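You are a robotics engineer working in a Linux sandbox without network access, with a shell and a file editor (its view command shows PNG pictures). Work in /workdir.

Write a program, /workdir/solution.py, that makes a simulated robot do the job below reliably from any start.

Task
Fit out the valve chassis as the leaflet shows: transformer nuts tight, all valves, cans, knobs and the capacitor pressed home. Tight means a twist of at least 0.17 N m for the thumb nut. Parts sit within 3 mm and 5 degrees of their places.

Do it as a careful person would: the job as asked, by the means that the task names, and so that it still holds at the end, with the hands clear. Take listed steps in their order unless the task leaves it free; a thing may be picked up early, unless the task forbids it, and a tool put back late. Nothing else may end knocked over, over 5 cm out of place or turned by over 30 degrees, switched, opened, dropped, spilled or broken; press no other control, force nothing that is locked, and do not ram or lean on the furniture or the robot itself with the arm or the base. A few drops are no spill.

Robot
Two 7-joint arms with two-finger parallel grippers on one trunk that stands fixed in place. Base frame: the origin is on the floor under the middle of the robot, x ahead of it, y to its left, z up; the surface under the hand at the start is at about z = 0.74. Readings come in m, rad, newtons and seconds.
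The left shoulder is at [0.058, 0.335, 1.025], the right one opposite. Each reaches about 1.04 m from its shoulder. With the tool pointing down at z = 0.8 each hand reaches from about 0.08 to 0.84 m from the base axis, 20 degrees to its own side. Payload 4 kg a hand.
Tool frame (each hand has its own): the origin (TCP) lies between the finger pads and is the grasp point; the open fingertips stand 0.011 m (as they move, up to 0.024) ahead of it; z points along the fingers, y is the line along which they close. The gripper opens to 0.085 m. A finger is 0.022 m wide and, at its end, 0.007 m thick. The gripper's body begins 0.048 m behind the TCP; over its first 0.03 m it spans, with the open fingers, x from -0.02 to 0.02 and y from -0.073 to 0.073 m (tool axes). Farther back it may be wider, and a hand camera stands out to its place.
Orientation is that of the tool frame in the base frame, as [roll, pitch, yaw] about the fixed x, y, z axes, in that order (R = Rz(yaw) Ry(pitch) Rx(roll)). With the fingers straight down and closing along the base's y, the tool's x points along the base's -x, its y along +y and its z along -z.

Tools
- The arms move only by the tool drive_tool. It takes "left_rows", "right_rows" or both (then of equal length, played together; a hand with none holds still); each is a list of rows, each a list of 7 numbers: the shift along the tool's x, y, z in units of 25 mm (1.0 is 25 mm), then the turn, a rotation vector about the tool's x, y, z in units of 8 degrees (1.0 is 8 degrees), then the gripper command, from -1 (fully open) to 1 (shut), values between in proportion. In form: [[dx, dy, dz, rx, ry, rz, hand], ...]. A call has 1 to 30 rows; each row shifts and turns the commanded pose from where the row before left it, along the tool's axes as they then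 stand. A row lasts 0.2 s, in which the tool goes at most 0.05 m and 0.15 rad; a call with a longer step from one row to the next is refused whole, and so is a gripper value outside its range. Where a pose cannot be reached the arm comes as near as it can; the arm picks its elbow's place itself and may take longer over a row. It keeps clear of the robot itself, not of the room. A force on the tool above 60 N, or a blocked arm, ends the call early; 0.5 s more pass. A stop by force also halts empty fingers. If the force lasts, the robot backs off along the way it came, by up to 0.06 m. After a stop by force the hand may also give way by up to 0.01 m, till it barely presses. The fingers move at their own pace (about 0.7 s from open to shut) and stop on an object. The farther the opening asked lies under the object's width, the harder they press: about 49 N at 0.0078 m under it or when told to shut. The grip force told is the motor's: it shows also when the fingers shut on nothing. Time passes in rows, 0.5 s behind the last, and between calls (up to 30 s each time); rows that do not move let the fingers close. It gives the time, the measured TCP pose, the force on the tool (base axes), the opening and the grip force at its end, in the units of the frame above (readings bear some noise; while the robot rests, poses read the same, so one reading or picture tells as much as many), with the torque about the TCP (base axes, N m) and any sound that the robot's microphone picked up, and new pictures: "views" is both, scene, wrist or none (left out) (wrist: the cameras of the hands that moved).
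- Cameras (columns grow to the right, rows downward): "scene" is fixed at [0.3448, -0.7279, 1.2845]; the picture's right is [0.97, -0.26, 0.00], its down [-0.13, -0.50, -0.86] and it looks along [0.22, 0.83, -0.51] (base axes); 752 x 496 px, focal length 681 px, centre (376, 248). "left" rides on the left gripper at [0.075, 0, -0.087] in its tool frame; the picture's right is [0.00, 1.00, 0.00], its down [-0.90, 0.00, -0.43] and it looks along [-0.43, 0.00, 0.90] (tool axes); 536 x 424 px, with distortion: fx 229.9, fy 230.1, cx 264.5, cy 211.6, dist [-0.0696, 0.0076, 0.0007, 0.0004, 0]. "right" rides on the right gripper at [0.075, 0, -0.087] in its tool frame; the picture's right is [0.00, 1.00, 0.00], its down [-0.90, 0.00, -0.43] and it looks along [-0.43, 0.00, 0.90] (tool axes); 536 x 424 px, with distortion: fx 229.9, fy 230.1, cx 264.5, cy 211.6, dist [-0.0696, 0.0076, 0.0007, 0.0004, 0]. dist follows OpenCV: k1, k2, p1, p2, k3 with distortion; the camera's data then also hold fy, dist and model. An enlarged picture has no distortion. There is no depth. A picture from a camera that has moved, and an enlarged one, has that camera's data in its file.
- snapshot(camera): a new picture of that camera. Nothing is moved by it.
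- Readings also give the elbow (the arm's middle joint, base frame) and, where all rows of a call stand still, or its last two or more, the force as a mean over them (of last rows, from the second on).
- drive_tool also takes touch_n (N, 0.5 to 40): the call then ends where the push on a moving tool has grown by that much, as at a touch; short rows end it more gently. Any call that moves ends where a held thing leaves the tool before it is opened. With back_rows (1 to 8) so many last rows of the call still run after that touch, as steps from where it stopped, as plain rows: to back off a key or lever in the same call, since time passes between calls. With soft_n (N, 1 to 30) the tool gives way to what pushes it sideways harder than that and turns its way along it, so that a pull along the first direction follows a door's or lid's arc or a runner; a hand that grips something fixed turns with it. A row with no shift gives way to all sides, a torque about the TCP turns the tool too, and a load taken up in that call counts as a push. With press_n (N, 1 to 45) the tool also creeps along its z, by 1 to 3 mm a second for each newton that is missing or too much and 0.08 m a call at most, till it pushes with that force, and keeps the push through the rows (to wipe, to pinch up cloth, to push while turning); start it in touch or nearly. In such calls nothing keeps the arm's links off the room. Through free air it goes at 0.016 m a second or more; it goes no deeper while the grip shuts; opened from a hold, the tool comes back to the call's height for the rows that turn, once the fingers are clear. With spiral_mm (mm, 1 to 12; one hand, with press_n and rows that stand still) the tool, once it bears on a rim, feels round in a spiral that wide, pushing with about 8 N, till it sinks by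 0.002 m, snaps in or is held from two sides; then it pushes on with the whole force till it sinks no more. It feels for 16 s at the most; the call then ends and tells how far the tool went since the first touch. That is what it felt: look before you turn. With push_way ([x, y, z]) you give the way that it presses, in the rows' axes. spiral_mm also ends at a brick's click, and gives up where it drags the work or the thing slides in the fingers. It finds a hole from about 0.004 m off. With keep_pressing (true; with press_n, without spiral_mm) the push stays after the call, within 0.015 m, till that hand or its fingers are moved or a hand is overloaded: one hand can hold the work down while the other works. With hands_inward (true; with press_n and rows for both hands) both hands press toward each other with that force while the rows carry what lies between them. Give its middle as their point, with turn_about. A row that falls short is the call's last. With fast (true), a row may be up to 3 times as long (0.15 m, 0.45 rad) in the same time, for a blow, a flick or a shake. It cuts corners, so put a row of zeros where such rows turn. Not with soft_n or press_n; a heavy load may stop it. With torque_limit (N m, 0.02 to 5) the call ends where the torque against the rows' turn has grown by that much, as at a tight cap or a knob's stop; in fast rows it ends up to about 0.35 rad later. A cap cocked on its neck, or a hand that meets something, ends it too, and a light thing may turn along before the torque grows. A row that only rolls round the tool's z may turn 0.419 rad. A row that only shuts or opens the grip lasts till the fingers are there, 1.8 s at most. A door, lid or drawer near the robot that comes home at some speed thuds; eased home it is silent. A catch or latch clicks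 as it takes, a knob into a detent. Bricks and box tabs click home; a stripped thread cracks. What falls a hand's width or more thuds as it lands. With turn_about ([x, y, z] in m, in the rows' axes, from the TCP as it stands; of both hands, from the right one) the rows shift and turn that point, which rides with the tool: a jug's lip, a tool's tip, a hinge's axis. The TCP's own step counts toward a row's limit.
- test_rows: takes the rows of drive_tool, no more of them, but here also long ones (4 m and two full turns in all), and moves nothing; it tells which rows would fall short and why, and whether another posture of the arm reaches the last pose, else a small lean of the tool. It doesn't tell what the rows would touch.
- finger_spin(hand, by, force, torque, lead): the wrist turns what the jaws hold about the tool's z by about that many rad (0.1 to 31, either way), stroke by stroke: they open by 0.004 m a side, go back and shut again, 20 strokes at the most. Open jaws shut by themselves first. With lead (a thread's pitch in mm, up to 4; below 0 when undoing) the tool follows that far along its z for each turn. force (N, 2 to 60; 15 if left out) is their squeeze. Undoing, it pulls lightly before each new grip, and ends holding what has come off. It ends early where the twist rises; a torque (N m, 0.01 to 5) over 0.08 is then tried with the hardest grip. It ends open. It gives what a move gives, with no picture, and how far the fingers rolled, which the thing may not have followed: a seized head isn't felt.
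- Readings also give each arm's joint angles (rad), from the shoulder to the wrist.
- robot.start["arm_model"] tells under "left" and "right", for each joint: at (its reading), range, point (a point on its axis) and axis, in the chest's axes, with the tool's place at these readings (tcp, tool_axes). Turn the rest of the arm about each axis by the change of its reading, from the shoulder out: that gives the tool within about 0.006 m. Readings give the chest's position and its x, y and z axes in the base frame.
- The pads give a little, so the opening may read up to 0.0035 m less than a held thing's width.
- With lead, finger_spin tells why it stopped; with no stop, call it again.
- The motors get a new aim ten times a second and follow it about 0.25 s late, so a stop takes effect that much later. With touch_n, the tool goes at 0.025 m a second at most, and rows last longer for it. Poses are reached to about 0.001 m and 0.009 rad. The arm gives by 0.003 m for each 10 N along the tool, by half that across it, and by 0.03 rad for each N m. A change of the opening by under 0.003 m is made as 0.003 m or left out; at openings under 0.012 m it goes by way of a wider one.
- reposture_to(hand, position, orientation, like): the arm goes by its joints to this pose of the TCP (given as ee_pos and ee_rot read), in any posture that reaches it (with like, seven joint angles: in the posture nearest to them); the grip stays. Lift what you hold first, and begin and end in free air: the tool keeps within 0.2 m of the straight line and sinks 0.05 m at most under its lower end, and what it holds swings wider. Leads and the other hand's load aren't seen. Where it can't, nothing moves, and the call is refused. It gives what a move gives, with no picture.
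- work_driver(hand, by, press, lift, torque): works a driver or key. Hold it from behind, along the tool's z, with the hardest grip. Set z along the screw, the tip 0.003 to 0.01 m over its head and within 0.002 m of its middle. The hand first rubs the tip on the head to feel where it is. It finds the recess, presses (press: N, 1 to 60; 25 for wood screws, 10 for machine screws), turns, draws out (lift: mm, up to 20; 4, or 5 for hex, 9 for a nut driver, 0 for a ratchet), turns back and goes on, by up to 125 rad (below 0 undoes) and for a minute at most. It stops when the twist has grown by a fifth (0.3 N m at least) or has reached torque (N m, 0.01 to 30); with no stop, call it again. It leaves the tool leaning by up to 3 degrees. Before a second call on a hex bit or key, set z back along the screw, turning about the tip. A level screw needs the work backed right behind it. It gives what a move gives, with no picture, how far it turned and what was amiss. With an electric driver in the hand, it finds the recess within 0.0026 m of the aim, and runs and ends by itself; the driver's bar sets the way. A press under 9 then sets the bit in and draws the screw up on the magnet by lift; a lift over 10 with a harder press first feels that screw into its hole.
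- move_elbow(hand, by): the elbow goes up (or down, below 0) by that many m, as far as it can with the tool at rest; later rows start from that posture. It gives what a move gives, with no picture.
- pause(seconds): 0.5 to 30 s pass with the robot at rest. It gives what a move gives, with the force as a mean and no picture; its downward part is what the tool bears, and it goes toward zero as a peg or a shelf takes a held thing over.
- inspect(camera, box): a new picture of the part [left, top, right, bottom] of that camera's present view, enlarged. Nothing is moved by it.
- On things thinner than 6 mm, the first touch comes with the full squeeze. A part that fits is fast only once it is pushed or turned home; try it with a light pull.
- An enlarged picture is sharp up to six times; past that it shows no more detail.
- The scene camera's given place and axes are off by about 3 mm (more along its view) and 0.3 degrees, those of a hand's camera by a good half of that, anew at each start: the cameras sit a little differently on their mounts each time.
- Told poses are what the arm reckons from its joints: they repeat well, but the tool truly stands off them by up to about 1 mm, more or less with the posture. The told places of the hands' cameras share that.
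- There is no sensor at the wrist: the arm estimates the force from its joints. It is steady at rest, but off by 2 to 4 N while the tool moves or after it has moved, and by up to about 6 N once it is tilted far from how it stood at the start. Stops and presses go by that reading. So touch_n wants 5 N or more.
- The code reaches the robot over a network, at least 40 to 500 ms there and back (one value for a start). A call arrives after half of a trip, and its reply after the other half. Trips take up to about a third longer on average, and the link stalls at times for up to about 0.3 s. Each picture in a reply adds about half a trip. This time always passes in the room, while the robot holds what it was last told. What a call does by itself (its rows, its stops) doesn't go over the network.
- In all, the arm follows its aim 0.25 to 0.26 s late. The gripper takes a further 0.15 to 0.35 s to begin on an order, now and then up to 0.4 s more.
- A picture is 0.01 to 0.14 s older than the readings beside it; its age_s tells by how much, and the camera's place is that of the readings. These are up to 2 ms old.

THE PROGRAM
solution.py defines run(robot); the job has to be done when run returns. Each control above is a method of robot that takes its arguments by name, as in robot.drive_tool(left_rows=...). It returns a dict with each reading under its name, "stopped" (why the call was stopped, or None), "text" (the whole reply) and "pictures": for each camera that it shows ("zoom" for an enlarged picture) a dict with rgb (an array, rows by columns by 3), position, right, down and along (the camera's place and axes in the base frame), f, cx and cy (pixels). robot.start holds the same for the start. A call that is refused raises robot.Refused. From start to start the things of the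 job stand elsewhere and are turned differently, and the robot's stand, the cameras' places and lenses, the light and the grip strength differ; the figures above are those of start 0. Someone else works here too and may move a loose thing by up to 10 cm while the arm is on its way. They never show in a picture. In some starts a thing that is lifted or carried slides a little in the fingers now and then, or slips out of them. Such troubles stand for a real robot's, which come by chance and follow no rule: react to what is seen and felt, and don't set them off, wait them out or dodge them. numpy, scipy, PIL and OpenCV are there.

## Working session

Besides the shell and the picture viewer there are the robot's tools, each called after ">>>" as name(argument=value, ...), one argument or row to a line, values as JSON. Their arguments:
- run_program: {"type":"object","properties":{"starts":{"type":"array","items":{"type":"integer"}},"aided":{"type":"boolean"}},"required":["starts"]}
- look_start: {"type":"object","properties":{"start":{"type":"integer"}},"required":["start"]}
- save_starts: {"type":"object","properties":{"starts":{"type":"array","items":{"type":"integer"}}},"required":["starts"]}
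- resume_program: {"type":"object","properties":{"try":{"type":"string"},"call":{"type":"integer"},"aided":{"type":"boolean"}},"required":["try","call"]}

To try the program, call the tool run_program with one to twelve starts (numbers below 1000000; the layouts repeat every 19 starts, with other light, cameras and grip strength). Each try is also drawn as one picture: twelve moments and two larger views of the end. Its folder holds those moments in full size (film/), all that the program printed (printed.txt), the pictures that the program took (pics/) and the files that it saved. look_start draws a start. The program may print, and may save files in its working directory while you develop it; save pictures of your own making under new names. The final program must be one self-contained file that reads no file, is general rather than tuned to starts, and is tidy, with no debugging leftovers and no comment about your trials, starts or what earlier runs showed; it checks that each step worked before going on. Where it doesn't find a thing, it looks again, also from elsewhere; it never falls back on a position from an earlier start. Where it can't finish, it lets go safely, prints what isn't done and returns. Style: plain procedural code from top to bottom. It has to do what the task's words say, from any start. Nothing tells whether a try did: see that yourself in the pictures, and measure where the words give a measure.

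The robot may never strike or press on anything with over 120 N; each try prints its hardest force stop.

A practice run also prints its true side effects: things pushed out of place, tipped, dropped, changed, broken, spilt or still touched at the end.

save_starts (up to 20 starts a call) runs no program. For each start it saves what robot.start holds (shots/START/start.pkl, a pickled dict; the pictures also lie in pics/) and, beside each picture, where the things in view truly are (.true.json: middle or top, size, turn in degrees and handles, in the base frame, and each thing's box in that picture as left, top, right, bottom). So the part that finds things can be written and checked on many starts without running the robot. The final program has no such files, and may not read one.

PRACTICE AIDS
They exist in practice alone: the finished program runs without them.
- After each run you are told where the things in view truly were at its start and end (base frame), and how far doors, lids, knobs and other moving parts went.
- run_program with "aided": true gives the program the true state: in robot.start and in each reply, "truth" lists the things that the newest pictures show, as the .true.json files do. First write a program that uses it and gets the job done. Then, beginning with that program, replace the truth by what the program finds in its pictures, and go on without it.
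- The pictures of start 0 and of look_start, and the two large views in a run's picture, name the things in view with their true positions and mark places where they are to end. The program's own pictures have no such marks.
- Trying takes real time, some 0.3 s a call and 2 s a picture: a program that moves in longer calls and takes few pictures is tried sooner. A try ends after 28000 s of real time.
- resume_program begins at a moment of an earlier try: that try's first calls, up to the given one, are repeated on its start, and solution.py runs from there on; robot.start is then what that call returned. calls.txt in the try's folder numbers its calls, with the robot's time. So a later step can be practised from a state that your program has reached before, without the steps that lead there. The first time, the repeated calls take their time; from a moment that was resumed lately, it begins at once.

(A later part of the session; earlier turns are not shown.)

```bash
cd /workdir && cat src/70_act.py src/90_run.py
```

```text
# ---------------------------------------------------------------- handling parts

def heard(job, sound):
    return sound in job.now.get("heard", "")


def close_on(job, hand, width):
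    """Shut the jaws. Tells whether they hold something of this width; if not, they open again and back off."""
    if -0.0033 < set_grip(job, hand, 0.0) - width < 0.06 * width:
        return True
    let_go(job, hand, max(width + 0.01 - job.now[hand + "_width"], 0.006))
    glide(job, hand, backed_off(job.aim[hand], 0.05))
    return False


def feel_toward(job, hand, goal):
    """Go gently to a pose; if something is in the way, back out."""
    start = job.aim[hand]
    if glide(job, hand, goal, touch_n=10) and apart(job.aim[hand], goal)[0] > 0.004:
        glide(job, hand, start)
        raise Trouble("something is in the way of the fingers")


def take_hold(job, hand, part, rest):
    """Note how a part sits in the jaws, and how it would rest if it were put down."""
    job.hold[hand] = hold_of(part, pose_of(job, hand))
    job.hold[hand].rest = rest


def lift(job, hand, part):
    """Raise the part in the jaws, gently. Tells whether it came up; if it proves to be fast, the jaws let go of it."""
    start, most = job.aim[hand], 20 if part.kind == "transformer" else 9
    if glide(job, hand, within_reach(hand, shifted(start, 0.025 * UP), part.kind), touch_n=most):
        glide(job, hand, start)
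        let_go(job, hand, 0.008)
        return False
    job.failed_grasps.pop()
    return True


def pick(job, plan, place):
    """Look at the part from above its grasp, choose the grasp again by what is seen, and take the part."""
    part = plan.part
    ends_unknown = place and is_lying(part) and part.kind in CANS
    for _ in range(5):
        job.opening[plan.hand] = plan.way.opening
        if ends_unknown:
            look_at_end(job, plan.hand, part)
        else:
            send(job, plan.hand, plan.hover)
            look_closely(job, plan.hand, part)
        ends_unknown, earlier, plan = False, plan, plan_pick(job, part, place)
        if plan.cost == np.inf:
            job.failed_grasps.append(earlier.way.pose)
            raise Trouble(f"there is no room for the fingers round the {part.kind}")
        if alike(job.aim[plan.hand], plan.hover, 0.025, 0.3):
            break
    else:
        raise Trouble(f"the {part.kind} looks different each time")
    hand, pose = plan.hand, plan.way.pose
    job.opening[hand] = plan.way.opening
    job.failed_grasps.append(pose)
    glide(job, hand, backed_off(pose, 0.035))
    feel_toward(job, hand, pose)
    if not close_on(job, hand, plan.way.width):
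        job.ghosts.append(part)
        raise Trouble(f"the jaws did not close on a {part.kind}")
    job.loose = [other for other in job.loose if other is not part]
    take_hold(job, hand, part, carried(plan.hold, pose).axes)
    return plan


def nudge(job, part):
    """Draw a hemmed-in part toward the open, with the shut fingertips lightly on top of it."""
    hand, pose, shift = plan_nudge(job, part)
    job.opening[hand] = 0.0
    send(job, hand, shifted(pose, 0.06 * UP))
    if glide(job, hand, shifted(pose, -0.008 * UP), touch_n=6):
        touching = shifted(job.aim[hand], -0.003 * UP)
        drive(job, {hand: [touching] + line_to(touching, shifted(touching, shift), 0.004)}, soft_n=12)
    withdraw(job, hand, 0.05)


def put_aside(job, hand, pickers):
    """Set the held part down on the bench."""
    hold, pose = job.hold[hand], plan_aside(job, hand, pickers)
    send(job, hand, shifted(pose, 0.03 * UP))
    glide(job, hand, shifted(pose, -0.012 * UP), touch_n=7)
    let_go(job, hand, 0.014)
    job.loose.append(carried(hold, pose))
    withdraw(job, hand, 0.05)


def hand_over(job, giver, receiving):
    """The other hand takes the part over its top. Both pairs of jaws centre it, one across the other."""
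    taker, model = OTHER[giver], SHAPES[receiving.kind]
    giving, taking, waiting = plan_handover(job, giver, receiving)
    job.opening[taker] = 2 * model.radius + 0.028
    travel(job, {giver: giving, taker: waiting})
    feel_toward(job, taker, taking)
    if not close_on(job, taker, 2 * model.radius):
        raise Trouble(f"the other hand did not get hold of the {receiving.kind}")
    take_hold(job, taker, carried(job.hold[giver], pose_of(job, giver)), np.eye(3))
    let_go(job, giver, 0.02)
    glide(job, giver, backed_off(giving, 0.06))


# ---------------------------------------------------------------- fitting parts

def approach(job, hand, place):
    """Carry the held part over its place and measure the chassis from there. Gives the pose that brings it home."""
    hold = job.hold[hand]
    rise = hover_rise(job, hold.kind, place) * UP
    for _ in range(3):
        angle = best_placing(job, hand, hold, place)[1]
        if angle is None:
            raise Trouble(f"the place of the {hold.kind} is out of reach")
        planned = carrying(hold, spot_on(job.chassis, *place), job.chassis.axes @ yawed(angle))
        send(job, hand, within_reach(hand, shifted(planned, rise)))
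        view = look(job, hand, spot_on(job.chassis, *place[:2], PLATE), zoom=1.15)
        if fit_chassis(job, [view], 0.008, [carried(hold, pose_of(job, hand))]) < 2:
            find_chassis_again(job, OTHER[hand])
            continue
        home = carrying(hold, spot_on(job.chassis, *place), job.chassis.axes @ yawed(angle))
        glide(job, hand, within_reach(hand, shifted(home, rise)))
        return home
    raise Trouble("the chassis is not where it was")


def height_above(job, hand, home):
    return job.now[hand + "_ee_pos"][2] - home[0][2]


def lower(job, hand, home, entry, force):
    """Go down till the part, which may first touch `entry` above its home, bears on something."""
    glide(job, hand, within_reach(hand, shifted(home, (entry + 0.012) * UP)))
    glide(job, hand, shifted(home, -0.012 * UP), touch_n=force)


def push(job, hand, way, force, rows, **options):
    """Press with this force. Unless the call ends in a stop, the arm's aim is left beyond the tool by its give."""
    start = job.aim[hand]
    stopped = drive(job, {hand: [start] * rows}, press_n=force, push_way=(way @ start[1]).tolist(), **options)
    job.give = way * (0.0 if stopped else max(job.now[hand + "_force"][2], 0) / ARM_STIFFNESS)


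def press(job, hand, force, rows=5):
    """Press down, slanting toward the shoulder against the arm's outward give. Tells whether something snapped in."""
    push(job, hand, unit(PRESS_SLANT * unit((SHOULDER[hand] - job.aim[hand][0]) * [1, 1, 0]) - UP), force, rows)
    return heard(job, "snap")


def withdraw(job, hand, rise):
    """Go straight up from where the tool stands."""
    start = pose_of(job, hand)
    job.aim[hand], job.give = shifted(job.aim[hand], job.give), np.zeros(3)
    drive(job, {hand: [start] + line_to(start, within_reach(hand, shifted(start, rise * UP)), 0.025)})
    job.aim[hand] = pose_of(job, hand)


def drop_over_stud(job, hand, home, entry, seated, force):
    """Lower a part over its stud, feeling round for it till the part is no more than `seated` above its home."""
    for _ in range(3):
        lower(job, hand, home, entry, force)
        if height_above(job, hand, home) > seated:
            push(job, hand, -UP, 10, 3, spiral_mm=3)
        if height_above(job, hand, home) < seated + 0.005:
            return
        withdraw(job, hand, 0.015)
    raise Trouble(f"the {job.hold[hand].kind} does not go over its stud")


def seat_transformer(job, hand, home):
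    drop_over_stud(job, hand, home, 0.046, 0.011, 12)
    let_go(job, hand, 0.01)


def set_nut_on(job, hand, home):
    """Set the nut on its stud and run it down."""
    drop_over_stud(job, hand, home, 0.011, 0.009, 6)
    nut = carried(job.hold[hand], pose_of(job, hand))
    let_go(job, hand, 0.008)
    withdraw(job, hand, 0.003)
    job.turned = 0.0
    tighten(job, hand, nut.centre, home[1])


def tighten(job, hand, centre, axes):
    """Take a nut on its stud by its upper part, and turn it till it has run down the thread and is tight."""
    height = TABLE + 0.0906 + tip_ahead(0.025)
    feel_toward(job, hand, (np.array([*centre[:2], height]), axes))
    for _ in range(6):
        job.now = job.robot.finger_spin(hand=hand, by=20, force=15, torque=0.25, lead=0.8)
        job.aim[hand], job.opening[hand] = pose_of(job, hand), job.now[hand + "_width"]
        job.turned += job.now["fingers rolled"]
        stop = job.now["stopped"] or ""
        if "nothing" in stop:
            break
        if "twist" in stop and job.turned > 15:
            return
        if "twist" in stop:
            job.now = job.robot.finger_spin(hand=hand, by=-3, force=30)
            job.aim[hand] = pose_of(job, hand)
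        elif job.aim[hand][0][2] < height - 0.0045:
            glide(job, hand, shifted(job.aim[hand], (height - 0.004 - job.aim[hand][0][2]) * UP))
    let_go(job, hand, 0.034 - job.now[hand + "_width"])
    raise Trouble("the nut did not run down its stud")


def press_harder(job, hand, home):
    """Press a part that stands in its socket with more force than the jaws can hold.

    A valve slides up in them till the palm bears on its dome; a flat top is pressed with the fingertips."""
    part = carried(job.hold[hand], home)
    model = SHAPES[part.kind]
    if not model.dome:
        let_go(job, hand, 0.008)
        withdraw(job, hand, 0.035)
        set_grip(job, hand, 0.0)
        lower(job, hand, (part.centre + model.length / 2 * UP - home[1] @ lowest_tip(home[1]), home[1]), 0.002, 6)
    if not heard(job, "snap") and not press(job, hand, 45, rows=15):
        raise Trouble(f"the {part.kind} does not snap in")
    if model.dome:
        let_go(job, hand, 0.008)


def press_home(job, hand, home):
    """Press the held part in. If it doesn't snap in, try all round, and press harder where it is in its socket."""
    hold, heights = job.hold[hand], []
    entry = {"screening can": 0.054, "knob": 0.011}.get(hold.kind, 0.0065)
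    offsets = [np.zeros(3)] + [0.0022 * heading(angle) for angle in np.radians([0, 180, 60, 240, 120, 300])]
    offsets += [far * offset for far in (2, 3) for offset in offsets[1:3]]
    for offset in offsets * 2:
        goal = shifted(home, home[1] @ offset * [1, 1, 0])
        lower(job, hand, goal, entry, 6)
        touched, force = height_above(job, hand, home), GRIP_SHARE * job.now[hand + "_grip_force"]
        if touched < 0.03 and (heard(job, "snap") or press(job, hand, force)):
            return let_go(job, hand, 0.008)
        heights.append(height_above(job, hand, home))
        sank = 0.0025 < touched - heights[-1] and heights[-1] < 0.0025
        lowest = len(heights) >= len(offsets) and heights[-1] < min(min(heights) + 0.0006, max(heights) - 0.001)
        if heights[-1] < 0.0025 and press(job, hand, force, rows=10):
            return let_go(job, hand, 0.008)
        if touched < 0.03 and (sank or lowest or hold.kind == "screening can"):
            return press_harder(job, hand, goal)
        if len(heights) == len(offsets) and (np.ptp(heights) < 0.001 or min(heights) > 0.03):
            break
        withdraw(job, hand, 0.01)
    raise Trouble(f"the {hold.kind} does not find its socket")


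def finish_in_place(job, hand, part, kind, place):
    """A part that is fast at its place has gone home already; a nut has caught its thread and is tightened."""
    try:
        if part.kind != kind or np.linalg.norm(part.centre - spot_on(job.chassis, *place)) > 0.008:
            raise Trouble(f"the {part.kind} does not come up")
        if kind == "nut":
            tighten(job, hand, part.centre, tool_axes(job.aim[hand][1][:, 0], -UP))
    finally:
        withdraw(job, hand, 0.06)
    job.fitted.append((kind, place))


def install(job, hand, place):
    """Bring the held part to its place and make it fast there."""
    kind = job.hold[hand].kind
    home = approach(job, hand, place)
    try:
        {"transformer": seat_transformer, "nut": set_nut_on}.get(kind, press_home)(job, hand, home)
    finally:
        withdraw(job, hand, max(hover_rise(job, kind, place) - height_above(job, hand, home), 0.01))
    if heard(job, "pop"):
        raise Trouble(f"the {kind} came out again")
    job.fitted.append((kind, place))


# ---------------------------------------------------------------- the job

def choose_pick(job, kind, place):
    """The easiest part of this kind, or else a neighbour that has to go first; and the place that it is meant for."""
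    parts = [part for part in job.loose if part.kind == kind]
    if not parts:
        raise Trouble(f"no loose {kind} is to be seen")
    in_the_way = [part for part in parts if on_chassis(job, part)]
    centres = np.array([part.centre for part in parts])
    neighbours = [other for other in job.loose if other.kind != kind and clearance(centres, solids_of(other)) < 0.06]
    for choice, goal in ((in_the_way, place), (parts, place), (neighbours, None)):
        hopeful = [part for part in choice
                   if sum(np.linalg.norm(pose[0] - part.centre) < 0.05 for pose in job.failed_grasps) < 3]
        plans = [plan for plan in (plan_pick(job, part, goal) for part in hopeful) if plan.cost < np.inf]
        if plans:
            return min(plans, key=lambda plan: plan.cost), goal
    job.failed_grasps = []
    nudge(job, parts[0])
    raise Trouble(f"the {kind} had to be drawn into the open")


def fit_part(job, kind, place):
    """Fetch a part of this kind, by way of a handier spot if need be, and fit it at its place."""
    for _ in range(5):
        plan = pick(job, *choose_pick(job, kind, place))
        if not lift(job, plan.hand, plan.part):
            return finish_in_place(job, plan.hand, plan.part, kind, place)
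        if plan.aside:
            put_aside(job, plan.hand, pickers_for(job, kind, place))
            continue
        if plan.receiving:
            hand_over(job, plan.hand, plan.receiving)
        return install(job, OTHER[plan.hand] if plan.receiving else plan.hand, place)
    raise Trouble(f"no grasp brings the {kind} to its place")


def free_hands(job):
    """Put down whatever the hands still hold."""
    for hand in HANDS:
        if job.hold[hand]:
            put_aside(job, hand, HANDS)


def run(robot):
    """Take the leaflet's steps one by one. After any setback, look the whole bench over and try again."""
    job = SimpleNamespace(robot=robot, now=robot.start, chassis=None, furniture=[], loose=[], fitted=[], wall=0.67,
                          ghosts=[], failed_grasps=[], sweeps=0, calibrated=False, give=np.zeros(3), turned=0.0,
                          mount={hand: np.zeros(6) for hand in HANDS}, hold=dict.fromkeys(HANDS),
                          opening=dict.fromkeys(HANDS, FULL_OPEN))
    job.aim = {hand: pose_of(job, hand) for hand in HANDS}
    unsure, setbacks = True, 0
    while len(job.fitted) < len(STEPS) and setbacks < 8:
        try:
            if unsure:
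                free_hands(job)
                survey(job)
            fit_part(job, *STEPS[len(job.fitted)])
            unsure, setbacks = False, 0
        except (Trouble, robot.Refused) as trouble:
            print(f"Setback: {trouble}.")
            unsure, setbacks = True, setbacks + 1
    for kind, _ in STEPS[len(job.fitted):]:
        print(f"Not done: {kind}.")
    try:
        free_hands(job)
        travel(job, {hand: parked(hand) for hand in HANDS})
    except (Trouble, robot.Refused) as trouble:
        print(f"The hands are not clear: {trouble}.")
```

```bash
cd /workdir && cat src/50_look.py && cat exp/dev.py && cat tmp/sum.sh && cat tmp/lg.sh && ls runs/023 runs/023/* | head -60
```

```text
# ---------------------------------------------------------------- looking

def look(job, hand, point, zoom=2.0):
    """An enlarged picture round a point."""
    position, axes = pose_of(job, hand)
    local = ((point - position) @ axes - CAMERA_AT) @ CAMERA_AXES
    half = np.round(PICTURE_SIZE / 2 / zoom)
    middle = np.round(np.clip(local[:2] / local[2] * FOCAL + PICTURE_SIZE / 2, half, PICTURE_SIZE - half))
    reply = job.robot.inspect(camera=hand, box=np.r_[middle - half, middle + half].astype(int).tolist())
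    return make_view(reply["pictures"]["zoom"], hand, job.mount[hand])


def viewpoint(hand, spot, distance, roll=0.0):
    """A pose from which the hand's camera sees a spot past the fingers, as nearly from above as the arm allows."""
    outward = unit((spot - SHOULDER[hand]) * [1, 1, 0])
    poses = []
    for lean in np.radians([0, -7, 7, -14, 14, 21, 28, 35]):
        axes = turn(lean * np.cross(outward, UP)) @ tool_axes(yawed(roll) @ outward, -UP)
        poses.append((spot - axes @ (distance * unit([-0.12, 0, 1]) + CAMERA_AT), axes))
    return min(poses, key=lambda pose: max(strain(hand, pose), 0.8))


def sweep(job):
    """Pictures of the whole bench, taken with both hands, from other spots each time."""
    ahead, aside = [(0, 0), (0.04, -0.06), (-0.03, 0.04)][job.sweeps % 3]
    job.sweeps += 1
    views = []
    for i, y in enumerate((0.55, 0.35, 0.15)):
        for x in (0.42, 0.62, 0.82)[::(-1) ** i]:
            spots = {"left": np.array([x + ahead, min(y + aside, 0.55), TABLE]),
                     "right": np.array([x + ahead, y + aside - 0.6, TABLE])}
            travel(job, {hand: viewpoint(hand, spots[hand], 0.36) for hand in HANDS})
            views += [look(job, hand, spots[hand]) for hand in HANDS]
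    return views


def calibration_views(job):
    """The chassis seen by each hand with its wrist rolled both ways, which shows how the camera sits."""
    views = []
    for hand in HANDS:
        spots = [spot_on(job.chassis, x, 0, PLATE) for x in (-40, 40)]
        spot = min(spots, key=lambda spot: np.linalg.norm(spot - SHOULDER[hand]))
        for roll in (1.9, -1.9):
            send(job, hand, viewpoint(hand, spot, 0.27, roll))
            views.append(look(job, hand, spot))
    return views


def survey(job):
    """Find the chassis, what stands round it and all loose parts anew."""
    job.opening = dict.fromkeys(HANDS, 0.06)
    views = sweep(job)
    locate_chassis(job, views)
    find_bench(job, views)
    if not job.calibrated:
        views += calibration_views(job)
        for reach in (0.008, 0.003):
            job.calibrated = fit_chassis(job, views, reach, calibrate=True) > 15
    for kind in RACK_HOLES:
        found = find_large(views, kind, SHAPES[kind].length, fixtures(job))
        if found.fit > 0.5:
            tops = views_of(views, found, fixtures(job), 3, 900, 0.14)
            job.furniture.append(refine(tops, found, 0.006, (1, 0.5, 0.25)))
    job.loose = find_parts(job, views)


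def find_chassis_again(job, hand):
    """Look with the free hand all round the place where the chassis was last seen."""
    spots = [spot_on(job.chassis, x, 0, PLATE) for x in (-110, 0, 110)]
    views = []
    for spot in spots:
        send(job, hand, viewpoint(hand, spot, 0.36))
        views.append(look(job, hand, spot))
    locate_chassis(job, views)


def look_closely(job, hand, part):
    """Check a part from near by, and correct its place and its turn. Gives the picture."""
    view = look(job, hand, part.centre)
    known = fixtures(job) + [other for other in job.loose if other is not part]
    tops = views_of([view], part, known, 1, 1500)
    turns = (9, 5, 3, 1.5, 0.7) if is_lying(part) or part.kind == "transformer" else ()
    found = refine(tops, part, 0.015, turns)
    in_place = np.linalg.norm(found.centre - part.centre) < 0.006
    if found.fit < (0.3 if in_place else 0.45) - 0.08 * times_missed(job, part):
        job.ghosts.append(part)
        raise Trouble(f"the {part.kind} is no longer where it was")
    found = refine(tops, right_way_round([view], known, found), 0.005, turns[3:])
    part.centre, part.axes = found.centre, found.axes
    return view


def look_at_end(job, hand, can):
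    """Find out which end of a lying can or knob is its base, by a slanting look at the end that is easier to see."""
    model, solids, options = SHAPES[can.kind], obstacles(job, can), []
    for way, aside in product((can, flipped(can)), (0, -0.3, 0.3, -0.6, 0.6)):
        axis = way.axes[:, 2]
        sight, end = unit(0.5 * axis + aside * np.cross(UP, axis) - UP), can.centre - axis * model.length / 2
        hidden = max(0.008 - clearance(end - np.linspace(0.002, 0.15, 30)[:, None] * sight, solids), 0)
        for angle, back in product(np.radians(np.arange(0, 360, 30)), (0.15, 0.45)):
            axes = tool_axes(heading(angle), sight) @ turn([0, back, 0])
            pose = end - 0.24 * sight - axes @ CAMERA_AT, axes
            cost = 10 * strain(hand, pose) ** 4 + 1000 * hidden + abs(aside) + apart(job.aim[hand], pose)[1]
            options.append((cost, pose, way))
    options.sort(key=lambda option: option[0])
    _, pose, way = next((option for option in options if room_at(solids, [option[1]], FULL_OPEN) > 0.02), options[0])
    can.axes = way.axes
    send(job, hand, pose)
    if not base_shows(look_closely(job, hand, can), can):
        can.centre, can.axes = can.centre + can.axes[:, 2] * 0.0065 * (model.pins > 0), flipped(can).axes

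# ================= development harness
import os,pickle,time,traceback,json
np.set_printoptions(suppress=True,linewidth=250,precision=4,legacy='1.25')
START=int(os.getcwd().rsplit('start',1)[1].split('_')[0]) if 'start' in os.getcwd() else 0
CFG=json.load(open('/workdir/exp/cfg.json'))
MINE=CFG.get(str(START),CFG.get('all',{}))
if 'steps' in MINE: STEPS=[STEPS[i] for i in MINE['steps']]
if 'weak' in MINE: GRIP_SHARE=MINE['weak']
if 'slant' in MINE: PRESS_SLANT=MINE['slant']
LOG=open('log.txt','w');T0=time.time();JOB=[None]
DROPPED=set();_rs=np.random.RandomState(START);PLAN=[('hand_over' if _rs.rand()<.3 else 'approach',_rs.uniform(.35,1.1)) for _ in range(18)]
def log(*a): print(*a,file=LOG,flush=True)
BASE={'stopped','text','time_s','truth','pictures','chest position','chest axes'}|{h+k for h in HANDS for k in ('_ee_pos','_ee_rot','_force','_wrist_torque','_width','_grip_force','_joint angles','_elbow')}
class Spy:
    def __init__(s,r): s.r=r;s.start=r.start;s.Refused=r.Refused;s.n=0;s.last=r.start
    def __getattr__(s,name):
        def call(**k):
            fn='>'.join(f.name for f in traceback.extract_stack()[:-1] if f.name in OURS and f.name not in('run','drive','glide','send','fit_part','call','install'))
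            job=JOB[0];drop=None
            if name=='drive_tool' and MINE.get('drops') and job and 'travel' in fn and len(job.fitted) not in DROPPED:
                phase,frac=PLAN[len(job.fitted)];h=[h for h in HANDS if job.hold[h] and h+'_rows' in k]
                if h and (phase in fn or 'approach' in fn):
                    h=h[0];DROPPED.add(len(job.fitted));rows=k[h+'_rows'];cut=max(int(frac*len(rows))-2,0);g=1-2*(s.last[h+'_width']+.014)/.085
                    for a in [a for a in k if a.endswith('t_rows')]: k[a]=(k[a]+[[0]*6+k[a][-1][6:]]*4)[:cut+4]
                    k[h+'_rows']=k[h+'_rows'][:cut]+[r[:6]+[max(g,-1)] for r in k[h+'_rows'][cut:]];drop=h;log('--- INJECTED DROP',fn,cut,len(rows))
            r=getattr(s.r,name)(**k);s.n+=1
            if drop: r['stopped']='the held thing left the tool'
            if name=='inspect':
                pickle.dump(dict(r['pictures']['zoom'],hand=k['camera'],fn=fn),open(f'pic{s.n:03d}.pkl','wb'));log(s.n,fn,'PIC',k['camera']);return r
            hs=[h for h in HANDS if h+'_rows' in k or k.get('hand')==h];opt={a:b for a,b in k.items() if 'rows' not in a and a not in('views','push_way','hand')}
            log(s.n,round(r['time_s'],1),fn,name[:5],max([len(k[a]) for a in k if a.endswith('t_rows')]+[0]),opt or '',*[f"{h[0].upper()} {np.array(r[h+'_ee_pos'])} F{r[h+'_force']} w{r[h+'_width']} g{r[h+'_grip_force']}" for h in hs],
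                ('STOP '+r['stopped'][-70:]) if r['stopped'] else '',{a:r[a] for a in r if a not in BASE and 'allow' not in a and 'mean' not in a} or '')
            s.last=r;return r
        return call
OURS={n for n,f in list(globals().items()) if callable(f) and getattr(f,'__module__',None)==run.__module__}
def state(job): return {k:v for k,v in job.__dict__.items() if k not in('robot','now')}
def wrap(name,before=None,after=None):
    f=globals()[name]
    def w(*a,**k):
        if before: before(*a,**k)
        r=f(*a,**k)
        if after: after(r,*a,**k)
        return r
    globals()[name]=w
def brief(p): return f"{p.kind} {p.centre} ax{np.round(p.axes[:,2],2)} fit {p.fit:.2f}"
def b_fit(job,kind,place):
    JOB[0]=job
    log('=== STEP',len(job.fitted),kind,'call',job.robot.n,'real',round(time.time()-T0));d=state(job);d['views']=[];pickle.dump(d,open(f'state{job.robot.n:03d}.pkl','wb'))
wrap('fit_part',b_fit)
def a_survey(r,job):
    log('chassis',job.chassis.centre,np.degrees(turn_vector(job.chassis.axes)[2]),'mount',job.mount,'wall',job.wall,[(f.kind,round(f.fit,2)) for f in job.furniture]);[log('  ',brief(p)) for p in job.loose]
    pickle.dump(state(job),open(f'survey{job.robot.n:03d}.pkl','wb'))
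wrap('survey',None,a_survey)
wrap('find_parts',lambda job,views:setattr(job,'views',views))
wrap('look_closely',lambda job,hand,p:log('  before',brief(p)),lambda r,job,hand,p:log('  after ',brief(p)))
wrap('pick',None,lambda p,job,*a:log('  picked',p.hand,'cost',round(p.cost,1),'way',round(p.way.cost,1),'aside',p.aside,'hold',brief(p.hold),'recv',p.receiving and brief(p.receiving)))
wrap('approach',None,lambda r,job,*a:log('  home',r[0],'chassis',job.chassis.centre,round(np.degrees(turn_vector(job.chassis.axes)[2]),2)))
_Ti=Trouble.__init__
Trouble.__init__=lambda s,m:(log('!!! TROUBLE',m),_Ti(s,m))[1]
if 'load' in MINE:
    _survey=survey
    def survey(job):
        if MINE.get('load'):
            job.__dict__.update(pickle.load(open(MINE.pop('load'),'rb')));job.aim={h:pose_of(job,h) for h in HANDS}
        else: _survey(job)
_run=run
def run(robot):
    try: _run(Spy(robot))
    except Exception: traceback.print_exc(limit=-4,file=LOG);LOG.flush();raise
    log('END real',round(time.time()-T0))
# sum.sh RUNPREFIX: compact summary of harness logs
for d in /workdir/runs/$1_*; do echo "== $(basename $d)"; awk '/^=== STEP/{step=$3; if(n>1||hard)printf "[%s presses %d%s] ",last,n,hard?" HARD":""; n=0;hard=0;last=$3" "$4} /press>push/{n++} /press_harder/{hard=1} /^[0-9]+ [0-9]/{c=$1;t=$2} /TROUBLE/{printf "\n  step %s call %s t %s: %s\n",last,c,t,$0} /^END/{print "\n  "$0" sim "t} /Traceback|Error/{print}' $d/log.txt | grep -v '^$'; done
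# lg.sh RUN PATTERN [width]: compact log lines
sed -E "s/\{'stopped in row[^}]*\}//; s/STOP ommanded pose now lies.*tool got/TOUCH/; s/hand out of reach, approached as far as the arm can/SHORT/; s/the (left|right) tool went since the first touch/went/; s/'//g; s/ drive / /; s/  +/ /g; s/\[ /[/g; s/ \]/]/g; s/0\.([0-9])/.\1/g; s/press_home>|approach>|pick>//; s/ mount.*wall/ wall/" runs/$1/log.txt | grep -E "$2" | cut -c1-${3:-170}ls: cannot access 'runs/023': No such file or directory
ls: cannot access 'runs/023/*': No such file or directory
```

```bash
cd /workdir && cat src/40_find.py
```

```text
# ---------------------------------------------------------------- finding things

def awkwardness(view, places):
    """Low for a camera that looks straight down on a place and has it well inside its picture."""
    aside, margin = np.linalg.norm((places - view.position)[..., :2], axis=-1), margin_in(view, places)
    return aside + np.maximum(55 - margin, 0) * 0.004 + (margin < 1)


def bench_map(views, height, scale, known=()):
    """All pictures joined into one map at this height, each place taken from the camera nearest above it.

    It also tells how strange a place looks, beside the known things, to any camera near by, and to which."""
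    middle, half = np.array([0.63, 0.08, height]), np.array([0.39, 0.74])
    tops = [set_background(top_view(view, middle, half, scale), known) for view in views]
    rows, columns = tops[0].seen.shape
    whole = SimpleNamespace(position=middle + 100 * UP, axes=tops[0].axes, focal=100 * scale,
                            centre=np.array([columns // 2, rows // 2]))
    whole.places = back_project(whole, np.dstack(np.meshgrid(np.arange(columns), np.arange(rows))), height)
    awkward = np.array([awkwardness(view, whole.places) for view in views])
    nearest = (awkward.argmin(0), *np.indices((rows, columns)))
    whole.image = np.array([top.image for top in tops])[nearest]
    whole.seen = np.array([top.seen for top in tops])[nearest]
    unexplained = np.array([top.rest for top in tops]) * (awkward < awkward.min(0) + 0.05)
    whole.strange, whole.witness = unexplained.max(0), unexplained.argmax(0)
    return set_background(whole, [])


def best_of(items):
    return max(items, key=lambda item: item.fit)


def match_all(tops, item, reach):
    matches = [match(top, item, reach) for top in tops]
    found = thing(item.kind, np.mean([each.centre for each in matches], axis=0), item.axes)
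    found.fit = np.mean([each.fit for each in matches])
    return found


def refine(tops, item, reach, steps=(8, 4, 2, 1)):
    """Shift and turn a thing, in ever smaller steps of degrees, till it fits these top views best."""
    best = match_all(tops, item, reach)
    for step in np.radians(steps):
        turned = [thing(best.kind, best.centre, yawed(angle) @ best.axes) for angle in (-step, step)]
        best = best_of([best] + [match_all(tops, each, 0.004) for each in turned])
    return best


def find_large(views, kind, top_height, known):
    """Look for the chassis or a rack all over the bench."""
    whole = set_background(bench_map(views, TABLE + top_height, 250), known)
    centre = [0.63, 0.08, TABLE + SHAPES[kind].length / 2]
    rough = [match(whole, thing(kind, centre, yawed(angle)), 0.8) for angle in np.radians(np.arange(0, 360, 7.2))]
    rough.sort(key=lambda item: item.fit)
    fine = [set_background(bench_map(views, TABLE + top_height, 500), known)]
    return best_of([refine(fine, item, 0.012, (3, 1.5, 0.7, 0.4)) for item in rough[-3:]])


def find_bench(job, views):
    """The outline of the mat, which ends on the left at a wall, and the leaflet, which is known by its foot."""
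    whole = bench_map(views, TABLE, 500, [job.chassis])
    red, blue, brightness = np.moveaxis(cv2.blur(whole.image, (3, 3)), -1, 0)
    green = whole.seen & (np.hypot(red, blue) < 0.6)
    mat = cv2.morphologyEx(green.astype(np.uint8), cv2.MORPH_OPEN, np.ones((9, 9))) > 0
    job.outline = cv2.convexHull(whole.places[mat][:, :2].astype(np.float32))
    job.wall = whole.places[mat.sum(1) > 0.4 * mat.sum(1).max(), 0, 1].max()
    white = whole.seen & (np.hypot(red - 1.7, blue - 0.3) < 0.6) & (brightness > -0.15)
    paper = (white & (whole.strange > 1.5) & (whole.places[..., 0] > 0.7)).astype(np.uint8)
    paper = cv2.morphologyEx(cv2.morphologyEx(paper, cv2.MORPH_OPEN, np.ones((9, 2))), cv2.MORPH_CLOSE, np.ones((5, 5)))
    front = whole.places[np.arange(len(paper)), paper.argmax(1)][paper.any(1)]
    job.furniture, most = [], 50
    for angle in np.radians(np.arange(-20, 20.1, 0.5)) if len(front) else ():
        depth, along, _ = (front @ yawed(angle)).T
        in_line = np.abs(depth - depth[:, None]) < 0.004
        together = in_line & (np.abs(along - along[:, None] - LEAFLET_WIDTH / 2) < LEAFLET_WIDTH / 2 + 0.002)
        foot = front[together[together.sum(1).argmax()]]
        if len(foot) > most:
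            job.furniture, most = [thing("leaflet", (foot[0] + foot[-1]) / 2, yawed(angle))], len(foot)


def on_bench(job, point):
    """Whether a point lies on the open mat, short of the clutter at its back."""
    leaflet = [solid for item in job.furniture if item.kind == "leaflet" for solid in solids_of(item)]
    inside = cv2.pointPolygonTest(job.outline, point[:2].tolist(), True)
    return point[0] < FAR_EDGE - 0.035 and inside > 0.004 and clearance(point[None], leaflet) > 0


def sight_landmarks(job, view, hiding, reach):
    """The chassis's landmarks that a picture shows, each with its pixel."""
    scale = min(2000, 1.2 * view.focal / (view.position[2] - TABLE - PLATE / 1000))
    top = top_view(view, spot_on(job.chassis, 0, 0, PLATE), 0.2, scale)
    weights = np.float32([0.3, 0.3, 1.0])
    image, expected = weights * top.image, weights * render(top, [job.chassis, *fitted_parts(job), *hiding])[..., :3]
    half, span = int(0.018 * scale), int(reach * scale)
    sightings = []
    for mark in [mark for mark in LANDMARKS if all(place[:2] != mark[:2] for _, place in job.fitted)]:
        point = spot_on(job.chassis, *mark)
        pixel = project(top, point)
        u, v = np.round(pixel).astype(int)
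        window = np.s_[v - half - span:v + half + span + 1, u - half - span:u + half + span + 1]
        patch = np.s_[v - half:v + half + 1, u - half:u + half + 1]
        if margin_in(top, point) > half + span + 1 and top.seen[patch][2:-2, 2:-2].all():
            scores = cv2.matchTemplate(image[window], expected[patch], cv2.TM_CCOEFF_NORMED)
            x, y, fraction = peak(scores)
            if scores[y, x] > 0.72 and scores[y, x] == scores.max():
                sightings.append((mark, project(view, back_project(top, pixel + (x, y) + fraction - span, point[2]))))
    return sightings


def fit_chassis(job, views, reach, hiding=(), calibrate=False):
    """Place the chassis by its landmarks and, if asked, measure how the cameras sit. Tells how many landmarks agree."""
    seen = [(view, sight_landmarks(job, view, hiding, reach)) for view in views]
    seen = [(view, *map(np.array, zip(*sightings))) for view, sightings in seen if sightings]
    if sum(len(marks) for _, marks, _ in seen) < 2:
        return 0
    centre, axes, told = job.chassis.centre, job.chassis.axes, np.vstack([marks for _, marks, _ in seen])
    doubt = np.where(np.abs(told[:, 0]) == PLATE_SIZE[0] / 2, 0.001, 0.0005)

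    def misses(guess):
        job.chassis.centre, job.chassis.axes = centre + [guess[0], guess[1], 0], yawed(guess[2]) @ axes
        if calibrate:
            job.mount = dict(zip(HANDS, guess[3:].reshape(2, 6)))
        found = [back_project(remount(view, job.mount[view.hand]), pixels, TABLE + marks[:, 2:] / 1000)
                 for view, marks, pixels in seen]
        return ((np.vstack(found) - spot_on(job.chassis, *told.T))[:, :2] / doubt[:, None]).ravel()

    spread = np.r_[0.002, 0.002, 0.005, ([0.002] * 3 + [0.003] * 3) * 2 * calibrate]
    start = np.r_[0, 0, 0, np.concatenate([job.mount[hand] for hand in HANDS])][:len(spread)]
    answer = least_squares(lambda guess: np.r_[misses(guess), guess / spread], start, x_scale=spread, loss="soft_l1").x
    agreeing = (np.hypot(*misses(answer).reshape(-1, 2).T) < 3).sum()
    for view in views:
        remount(view, job.mount[view.hand])
    return agreeing


def locate_chassis(job, views):
    """Find the chassis in these pictures, where it was or anywhere else."""
    if not job.chassis or fit_chassis(job, views, 0.008) < 10:
        earlier, job.chassis = job.chassis, find_large(views, "chassis", PLATE / 1000, [])
        if fit_chassis(job, views, 0.008) < 6:
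            job.chassis = earlier
            raise Trouble("the chassis is not to be seen")


def fitted_parts(job):
    return [thing(kind, spot_on(job.chassis, *place), job.chassis.axes) for kind, place in job.fitted]


def fixtures(job):
    return [job.chassis, *job.furniture, *fitted_parts(job)] if job.chassis else []


def floor_at(job, point):
    """The height of what a part rests on here: the bench, a rack, the chassis's plate or the transformer on it."""
    boxes = [solids_of(item)[0] for item in fixtures(job) if item.kind in SIZES]
    return max([TABLE] + [centre[2] + half[2] for centre, axes, half in boxes
                          if (np.abs((point - centre) @ axes) < half)[:2].all()])


def on_chassis(job, part):
    return floor_at(job, part.centre) > TABLE + 0.03


def is_lying(part):
    return abs(part.axes[2, 2]) < 0.5


def flipped(part):
    return thing(part.kind, part.centre, part.axes @ turn([np.pi, 0, 0]))


def resting_poses(job, kind, view, place):
    """The ways in which a part seen toward this place may be resting: on the bench, a rack or the chassis."""
    model, pixel = SHAPES[kind], project(view, place)
    if kind == "transformer":
        ways = [(yawed(angle), model.length / 2) for angle in np.radians(np.arange(0, 180, 15))]
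    else:
        ways = [(np.eye(3), model.length / 2)] + [(turn([np.pi, 0, 0]), model.length / 2)] * (kind in CANS)
        ways += [(yawed(angle) @ turn([0, np.pi / 2, 0]), model.radius)
                 for angle in np.radians(np.arange(0, 360 if model.dome else 180, 18))]
    poses = []
    for floor, pins_at in ((0.0, 0.0), (0.015, 0.0085), (0.045, 0.051), (0.082, 0.082)):
        if not floor or abs(floor_at(job, back_project(view, pixel, TABLE + floor + 0.012)) - TABLE - floor) < 0.001:
            for axes, height in ways:
                base = pins_at if model.pins and axes[2, 2] > 0.5 else floor
                poses.append(thing(kind, back_project(view, pixel, TABLE + base + height), axes))
    return poses


def overlap(a, b):
    """Whether two parts would take up the same room."""
    core = a.centre + np.linspace(-0.33, 0.33, 7)[:, None] * SHAPES[a.kind].length * a.axes[:, 2]
    return clearance(core, solids_of(b)) < 0.5 * SHAPES[a.kind].radius


def views_of(views, part, known, most, scale, half=0.09):
    """Top views round a part, from the cameras nearest above it that see it past the known things."""
    neighbours = [item for item in known if item.kind in PARTS and np.linalg.norm(item.centre - part.centre) < 0.12]
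    solids, ray = [solid for item in neighbours for solid in solids_of(item)], np.linspace(0.02, 0.1, 9)[:, None]
    near = sorted(views, key=lambda view: awkwardness(view, part.centre))[:most + 1]
    near = near[:1] + [view for view in near[1:] if margin_in(view, part.centre) >= 50]
    clear = [view for view in near if clearance(part.centre + ray * unit(view.position - part.centre), solids) > 0]
    return [set_background(top_view(view, part.centre, half, scale), known) for view in (clear or near)[:most]]


def brightness_at(view, points):
    pixels = project(view, points).astype(np.float32)
    return cv2.remap(view.image[..., 2], pixels[..., 0], pixels[..., 1], cv2.INTER_LINEAR)


def base_shows(view, can):
    """Whether the end of a lying can or knob that is taken for its base shows thin bright pins, or a dark opening."""
    model, axis = SHAPES[can.kind], can.axes[:, 2]
    across = can.centre - axis * model.length / 2 + np.linspace(-0.012, 0.012, 61)[:, None] * np.cross(UP, axis)
    if not model.pins:
        face = across[16:-16] + np.linspace(-0.005, 0.005, 7)[:, None, None] * UP
        return brightness_at(view, face).mean() < (-0.4 if can.kind == "knob" else -1.55)
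    profile = brightness_at(view, across + np.linspace(0.001, 0.005, 9)[:, None, None] * axis).mean(0, keepdims=True)
    return (profile - cv2.morphologyEx(profile, cv2.MORPH_OPEN, np.ones((1, 13))))[0, 7:-7].max() > 0.3


def wafer_brightness(view, valve):
    """How bright a lying valve is all across, just above its pins, where the pale wafer should be."""
    model, axis, angles = SHAPES[valve.kind], valve.axes[:, 2], np.linspace(-0.7, 0.7, 15)
    facing = tool_axes(view.position - valve.centre, axis).T[:2]
    arc = model.radius * np.column_stack([np.cos(angles), np.sin(angles)]) @ facing
    arcs = valve.centre + (np.linspace(0.005, 0.012, 15)[:, None, None] - model.length / 2) * axis + arc
    return min(np.convolve(np.percentile(brightness_at(view, arcs), 25, axis=1), np.ones(5) / 5, "valid").max(), 0.3)


def right_way_round(views, known, part):
    """A lying valve with its base at the end where the pictures show it."""
    if not is_lying(part) or not SHAPES[part.kind].dome:
        return part
    view = min(views, key=lambda view: awkwardness(view, part.centre))
    top, = views_of([view], part, known, 1, 1400)
    ways = [match(top, way, 0.008) for way in (part, flipped(part))]
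    return max(ways, key=lambda way: way.fit + 0.3 * wafer_brightness(view, way))


def merit(part):
    """A match's fit beside what is usual for its kind, less a doubt where it rests in an unlikely way."""
    unlikely = is_lying(part) if part.kind in FLAT_PARTS else not is_lying(part)
    return part.fit / USUAL_FIT.get(part.kind, 0.85) - 0.15 * unlikely


def rests_soundly(job, part):
    """Whether a part's lowest point is at the height of what lies under it."""
    foot = part.centre[2] - (SHAPES[part.kind].radius if is_lying(part) else SHAPES[part.kind].length / 2)
    return on_bench(job, part.centre) and abs(foot - floor_at(job, part.centre)) < 0.01


def candidates_at(job, views, view, place, kinds, known):
    """The likeliest parts, of these kinds, to be what a picture shows at a place."""
    top = set_background(top_view(view, place, 0.11, 330), known)
    rough = []
    for kind in kinds:
        matches = [match(top, pose, SHAPES[kind].length / 3 + 0.01) for pose in resting_poses(job, kind, view, place)]
        matches = sorted((part for part in matches if part.fit > 0.1), key=merit, reverse=True)
        for lying in (True, False):
            rough += islice((part for part in matches if is_lying(part) == lying and rests_soundly(job, part)), 1)
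    return [refine(views_of(views, part, known, 2, 700), part, 0.006, (6, 3)) for part in sorted(rough, key=merit)[-4:]]


def likeliest_set(candidates, credits, wanted):
    """The candidates of the highest credit in all that neither overlap nor outnumber their kind."""
    if not candidates:
        return []
    clashes = [np.isin(range(len(candidates)), (i, j)) for (i, a), (j, b) in combinations(enumerate(candidates), 2)
               if np.linalg.norm(a.centre - b.centre) < 0.07 and (overlap(a, b) or overlap(b, a))]
    kinds = [[part.kind == kind for part in candidates] for kind in wanted]
    limits = np.array(kinds + clashes, float), 0, [*wanted.values()] + [1] * len(clashes)
    chosen = milp(-np.array(credits), integrality=1, bounds=(0, 1), constraints=limits).x
    return [part for part, taken in zip(candidates, chosen) if taken > 0.5]


def times_missed(job, part):
    """How often a part of this kind was looked for here in vain."""
    return sum(ghost.kind == part.kind and overlap(part, ghost) for ghost in job.ghosts)


def credit_of(job, part):
    """How far a matched part is to be believed."""
    caps_a_valve = part.kind == "screening can" and part.axes[2, 2] > 0.5
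    if any(overlap(part, other) and not (caps_a_valve and other.kind == "small valve") for other in fitted_parts(job)):
        return -1.0
    return merit(part) - 0.15 * times_missed(job, part) - 0.1 * on_chassis(job, part)


def strange_spots(job, views, known, least):
    """The spots on the bench that the known things leave unexplained, each with the picture that shows it."""
    whole = bench_map(views, TABLE + 0.012, 500, known)
    blobs = cv2.GaussianBlur(cv2.erode(np.minimum(whole.strange, 5), np.ones((3, 3))), (0, 0), 3)
    seeds = (blobs == cv2.dilate(blobs, np.ones((13, 13)))) & (blobs > least)
    return [(views[i], place) for i, place in zip(whole.witness[seeds], whole.places[seeds]) if on_bench(job, place)]


def find_parts(job, views):
    """The loose parts: ever fainter spots are tried against each kind of which too few are found beyond doubt."""
    def others(part):
        return fixtures(job) + [other for other in found if other is not part]

    wanted = {kind: SHAPES[kind].count - sum(fitted == kind for fitted, _ in job.fitted) for kind in PARTS}
    found, tried = [], [refine(views_of(views, part, fixtures(job), 2, 700), part, 0.004, (3,)) for part in job.loose]
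    for faintest, least in ((0.7, 0.55), (0.4, 0.4), (0.25, 0.25)):
        sure = [part for part in found if credit_of(job, part) > 0.72]
        missing = [kind for kind in PARTS if sum(part.kind == kind for part in sure) < wanted[kind]]
        if not missing:
            break
        for view, place in strange_spots(job, views, fixtures(job) + sure, faintest):
            tried += candidates_at(job, views, view, place, missing, fixtures(job) + sure)
        for _ in range(2):
            likely = [part for part in tried if credit_of(job, part) > least]
            found = likeliest_set(likely, [credit_of(job, part) - 0.9 * least for part in likely], wanted)
            for part in found:
                part.fit = min(part.fit, match_all(views_of(views, part, others(part), 2, 700), part, 0.004).fit + 0.15)
    for i, part in enumerate(found):
        tops = views_of(views, part, others(part), 2, 1200)
        found[i] = refine(tops, right_way_round(views, others(part), part), 0.004, (3, 1.5))
    return found
```

```bash
cd /workdir && ls runs | tail -12 && bash tmp/sum.sh 023 && d=$(ls runs | grep '^023.*start95') && sed -n '/=== STEP 3/,/=== STEP 4/p' runs/$d/log.txt > tmp/l95.txt; wc -l tmp/l95.txt
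```

```text
022_start103
022_start109
022_start110
022_start112
023_start100
023_start102
023_start104
023_start105
023_start106
023_start116
023_start95
023_start96
== 023_start100
  END real 3758 sim 1151.0
== 023_start102
  step 3 capacitor call 90 t 526.0: !!! TROUBLE the capacitor is no longer where it was
[3 capacitor presses 2] [11 screening presses 3 HARD] [12 screening presses 3 HARD] [15 coil presses 7 HARD] 
  END real 4482 sim 1349.4
== 023_start104
  step 1 nut call 64 t 138.8: !!! TROUBLE the nut did not run down its stud
  step 1 nut call 93 t 190.3: !!! TROUBLE there is no room for the fingers round the nut
  step 1 nut call 122 t 245.4: !!! TROUBLE there is no room for the fingers round the nut
  step 1 nut call 157 t 310.0: !!! TROUBLE the nut slipped out of the fingers
  step 1 nut call 185 t 363.4: !!! TROUBLE there is no room for the fingers round the nut
  step 2 nut call 237 t 623.9: !!! TROUBLE the nut had to be drawn into the open
  step 2 nut call 316 t 755.2: !!! TROUBLE no grasp brings the nut to its place
  step 2 nut call 393 t 883.0: !!! TROUBLE no grasp brings the nut to its place
  step 2 nut call 470 t 1015.2: !!! TROUBLE no grasp brings the nut to its place
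  step 2 nut call 547 t 1141.8: !!! TROUBLE no grasp brings the nut to its place
  step 2 nut call 624 t 1274.0: !!! TROUBLE no grasp brings the nut to its place
  step 2 nut call 701 t 1406.3: !!! TROUBLE no grasp brings the nut to its place
  step 2 nut call 778 t 1538.3: !!! TROUBLE no grasp brings the nut to its place
  END real 4561 sim 1540.5
== 023_start105
[3 capacitor presses 9 HARD] 
  END real 4228 sim 1301.3
== 023_start106
  step 0 transformer call 36 t 89.8: !!! TROUBLE the transformer is no longer where it was
  END real 3949 sim 1195.7
== 023_start116
  step 6 tall call 156 t 665.3: !!! TROUBLE something is in the way of the fingers
  step 14 coil call 374 t 1131.1: !!! TROUBLE the coil can slipped out of the fingers
  END real 4327 sim 1337.5
== 023_start95
  step 3 capacitor call 186 t 688.2: !!! TROUBLE the capacitor does not snap in
[3 capacitor presses 20 HARD] [3 capacitor presses 13 HARD] 
  step 4 large call 292 t 865.3: !!! TROUBLE the large valve slipped out of the fingers
[15 coil presses 2] 
  END real 5019 sim 1536.5
== 023_start96
  step 0 transformer call 36 t 96.0: !!! TROUBLE the transformer is no longer where it was
[11 screening presses 2] 
  END real 4191 sim 1280.7
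229 tmp/l95.txt
```

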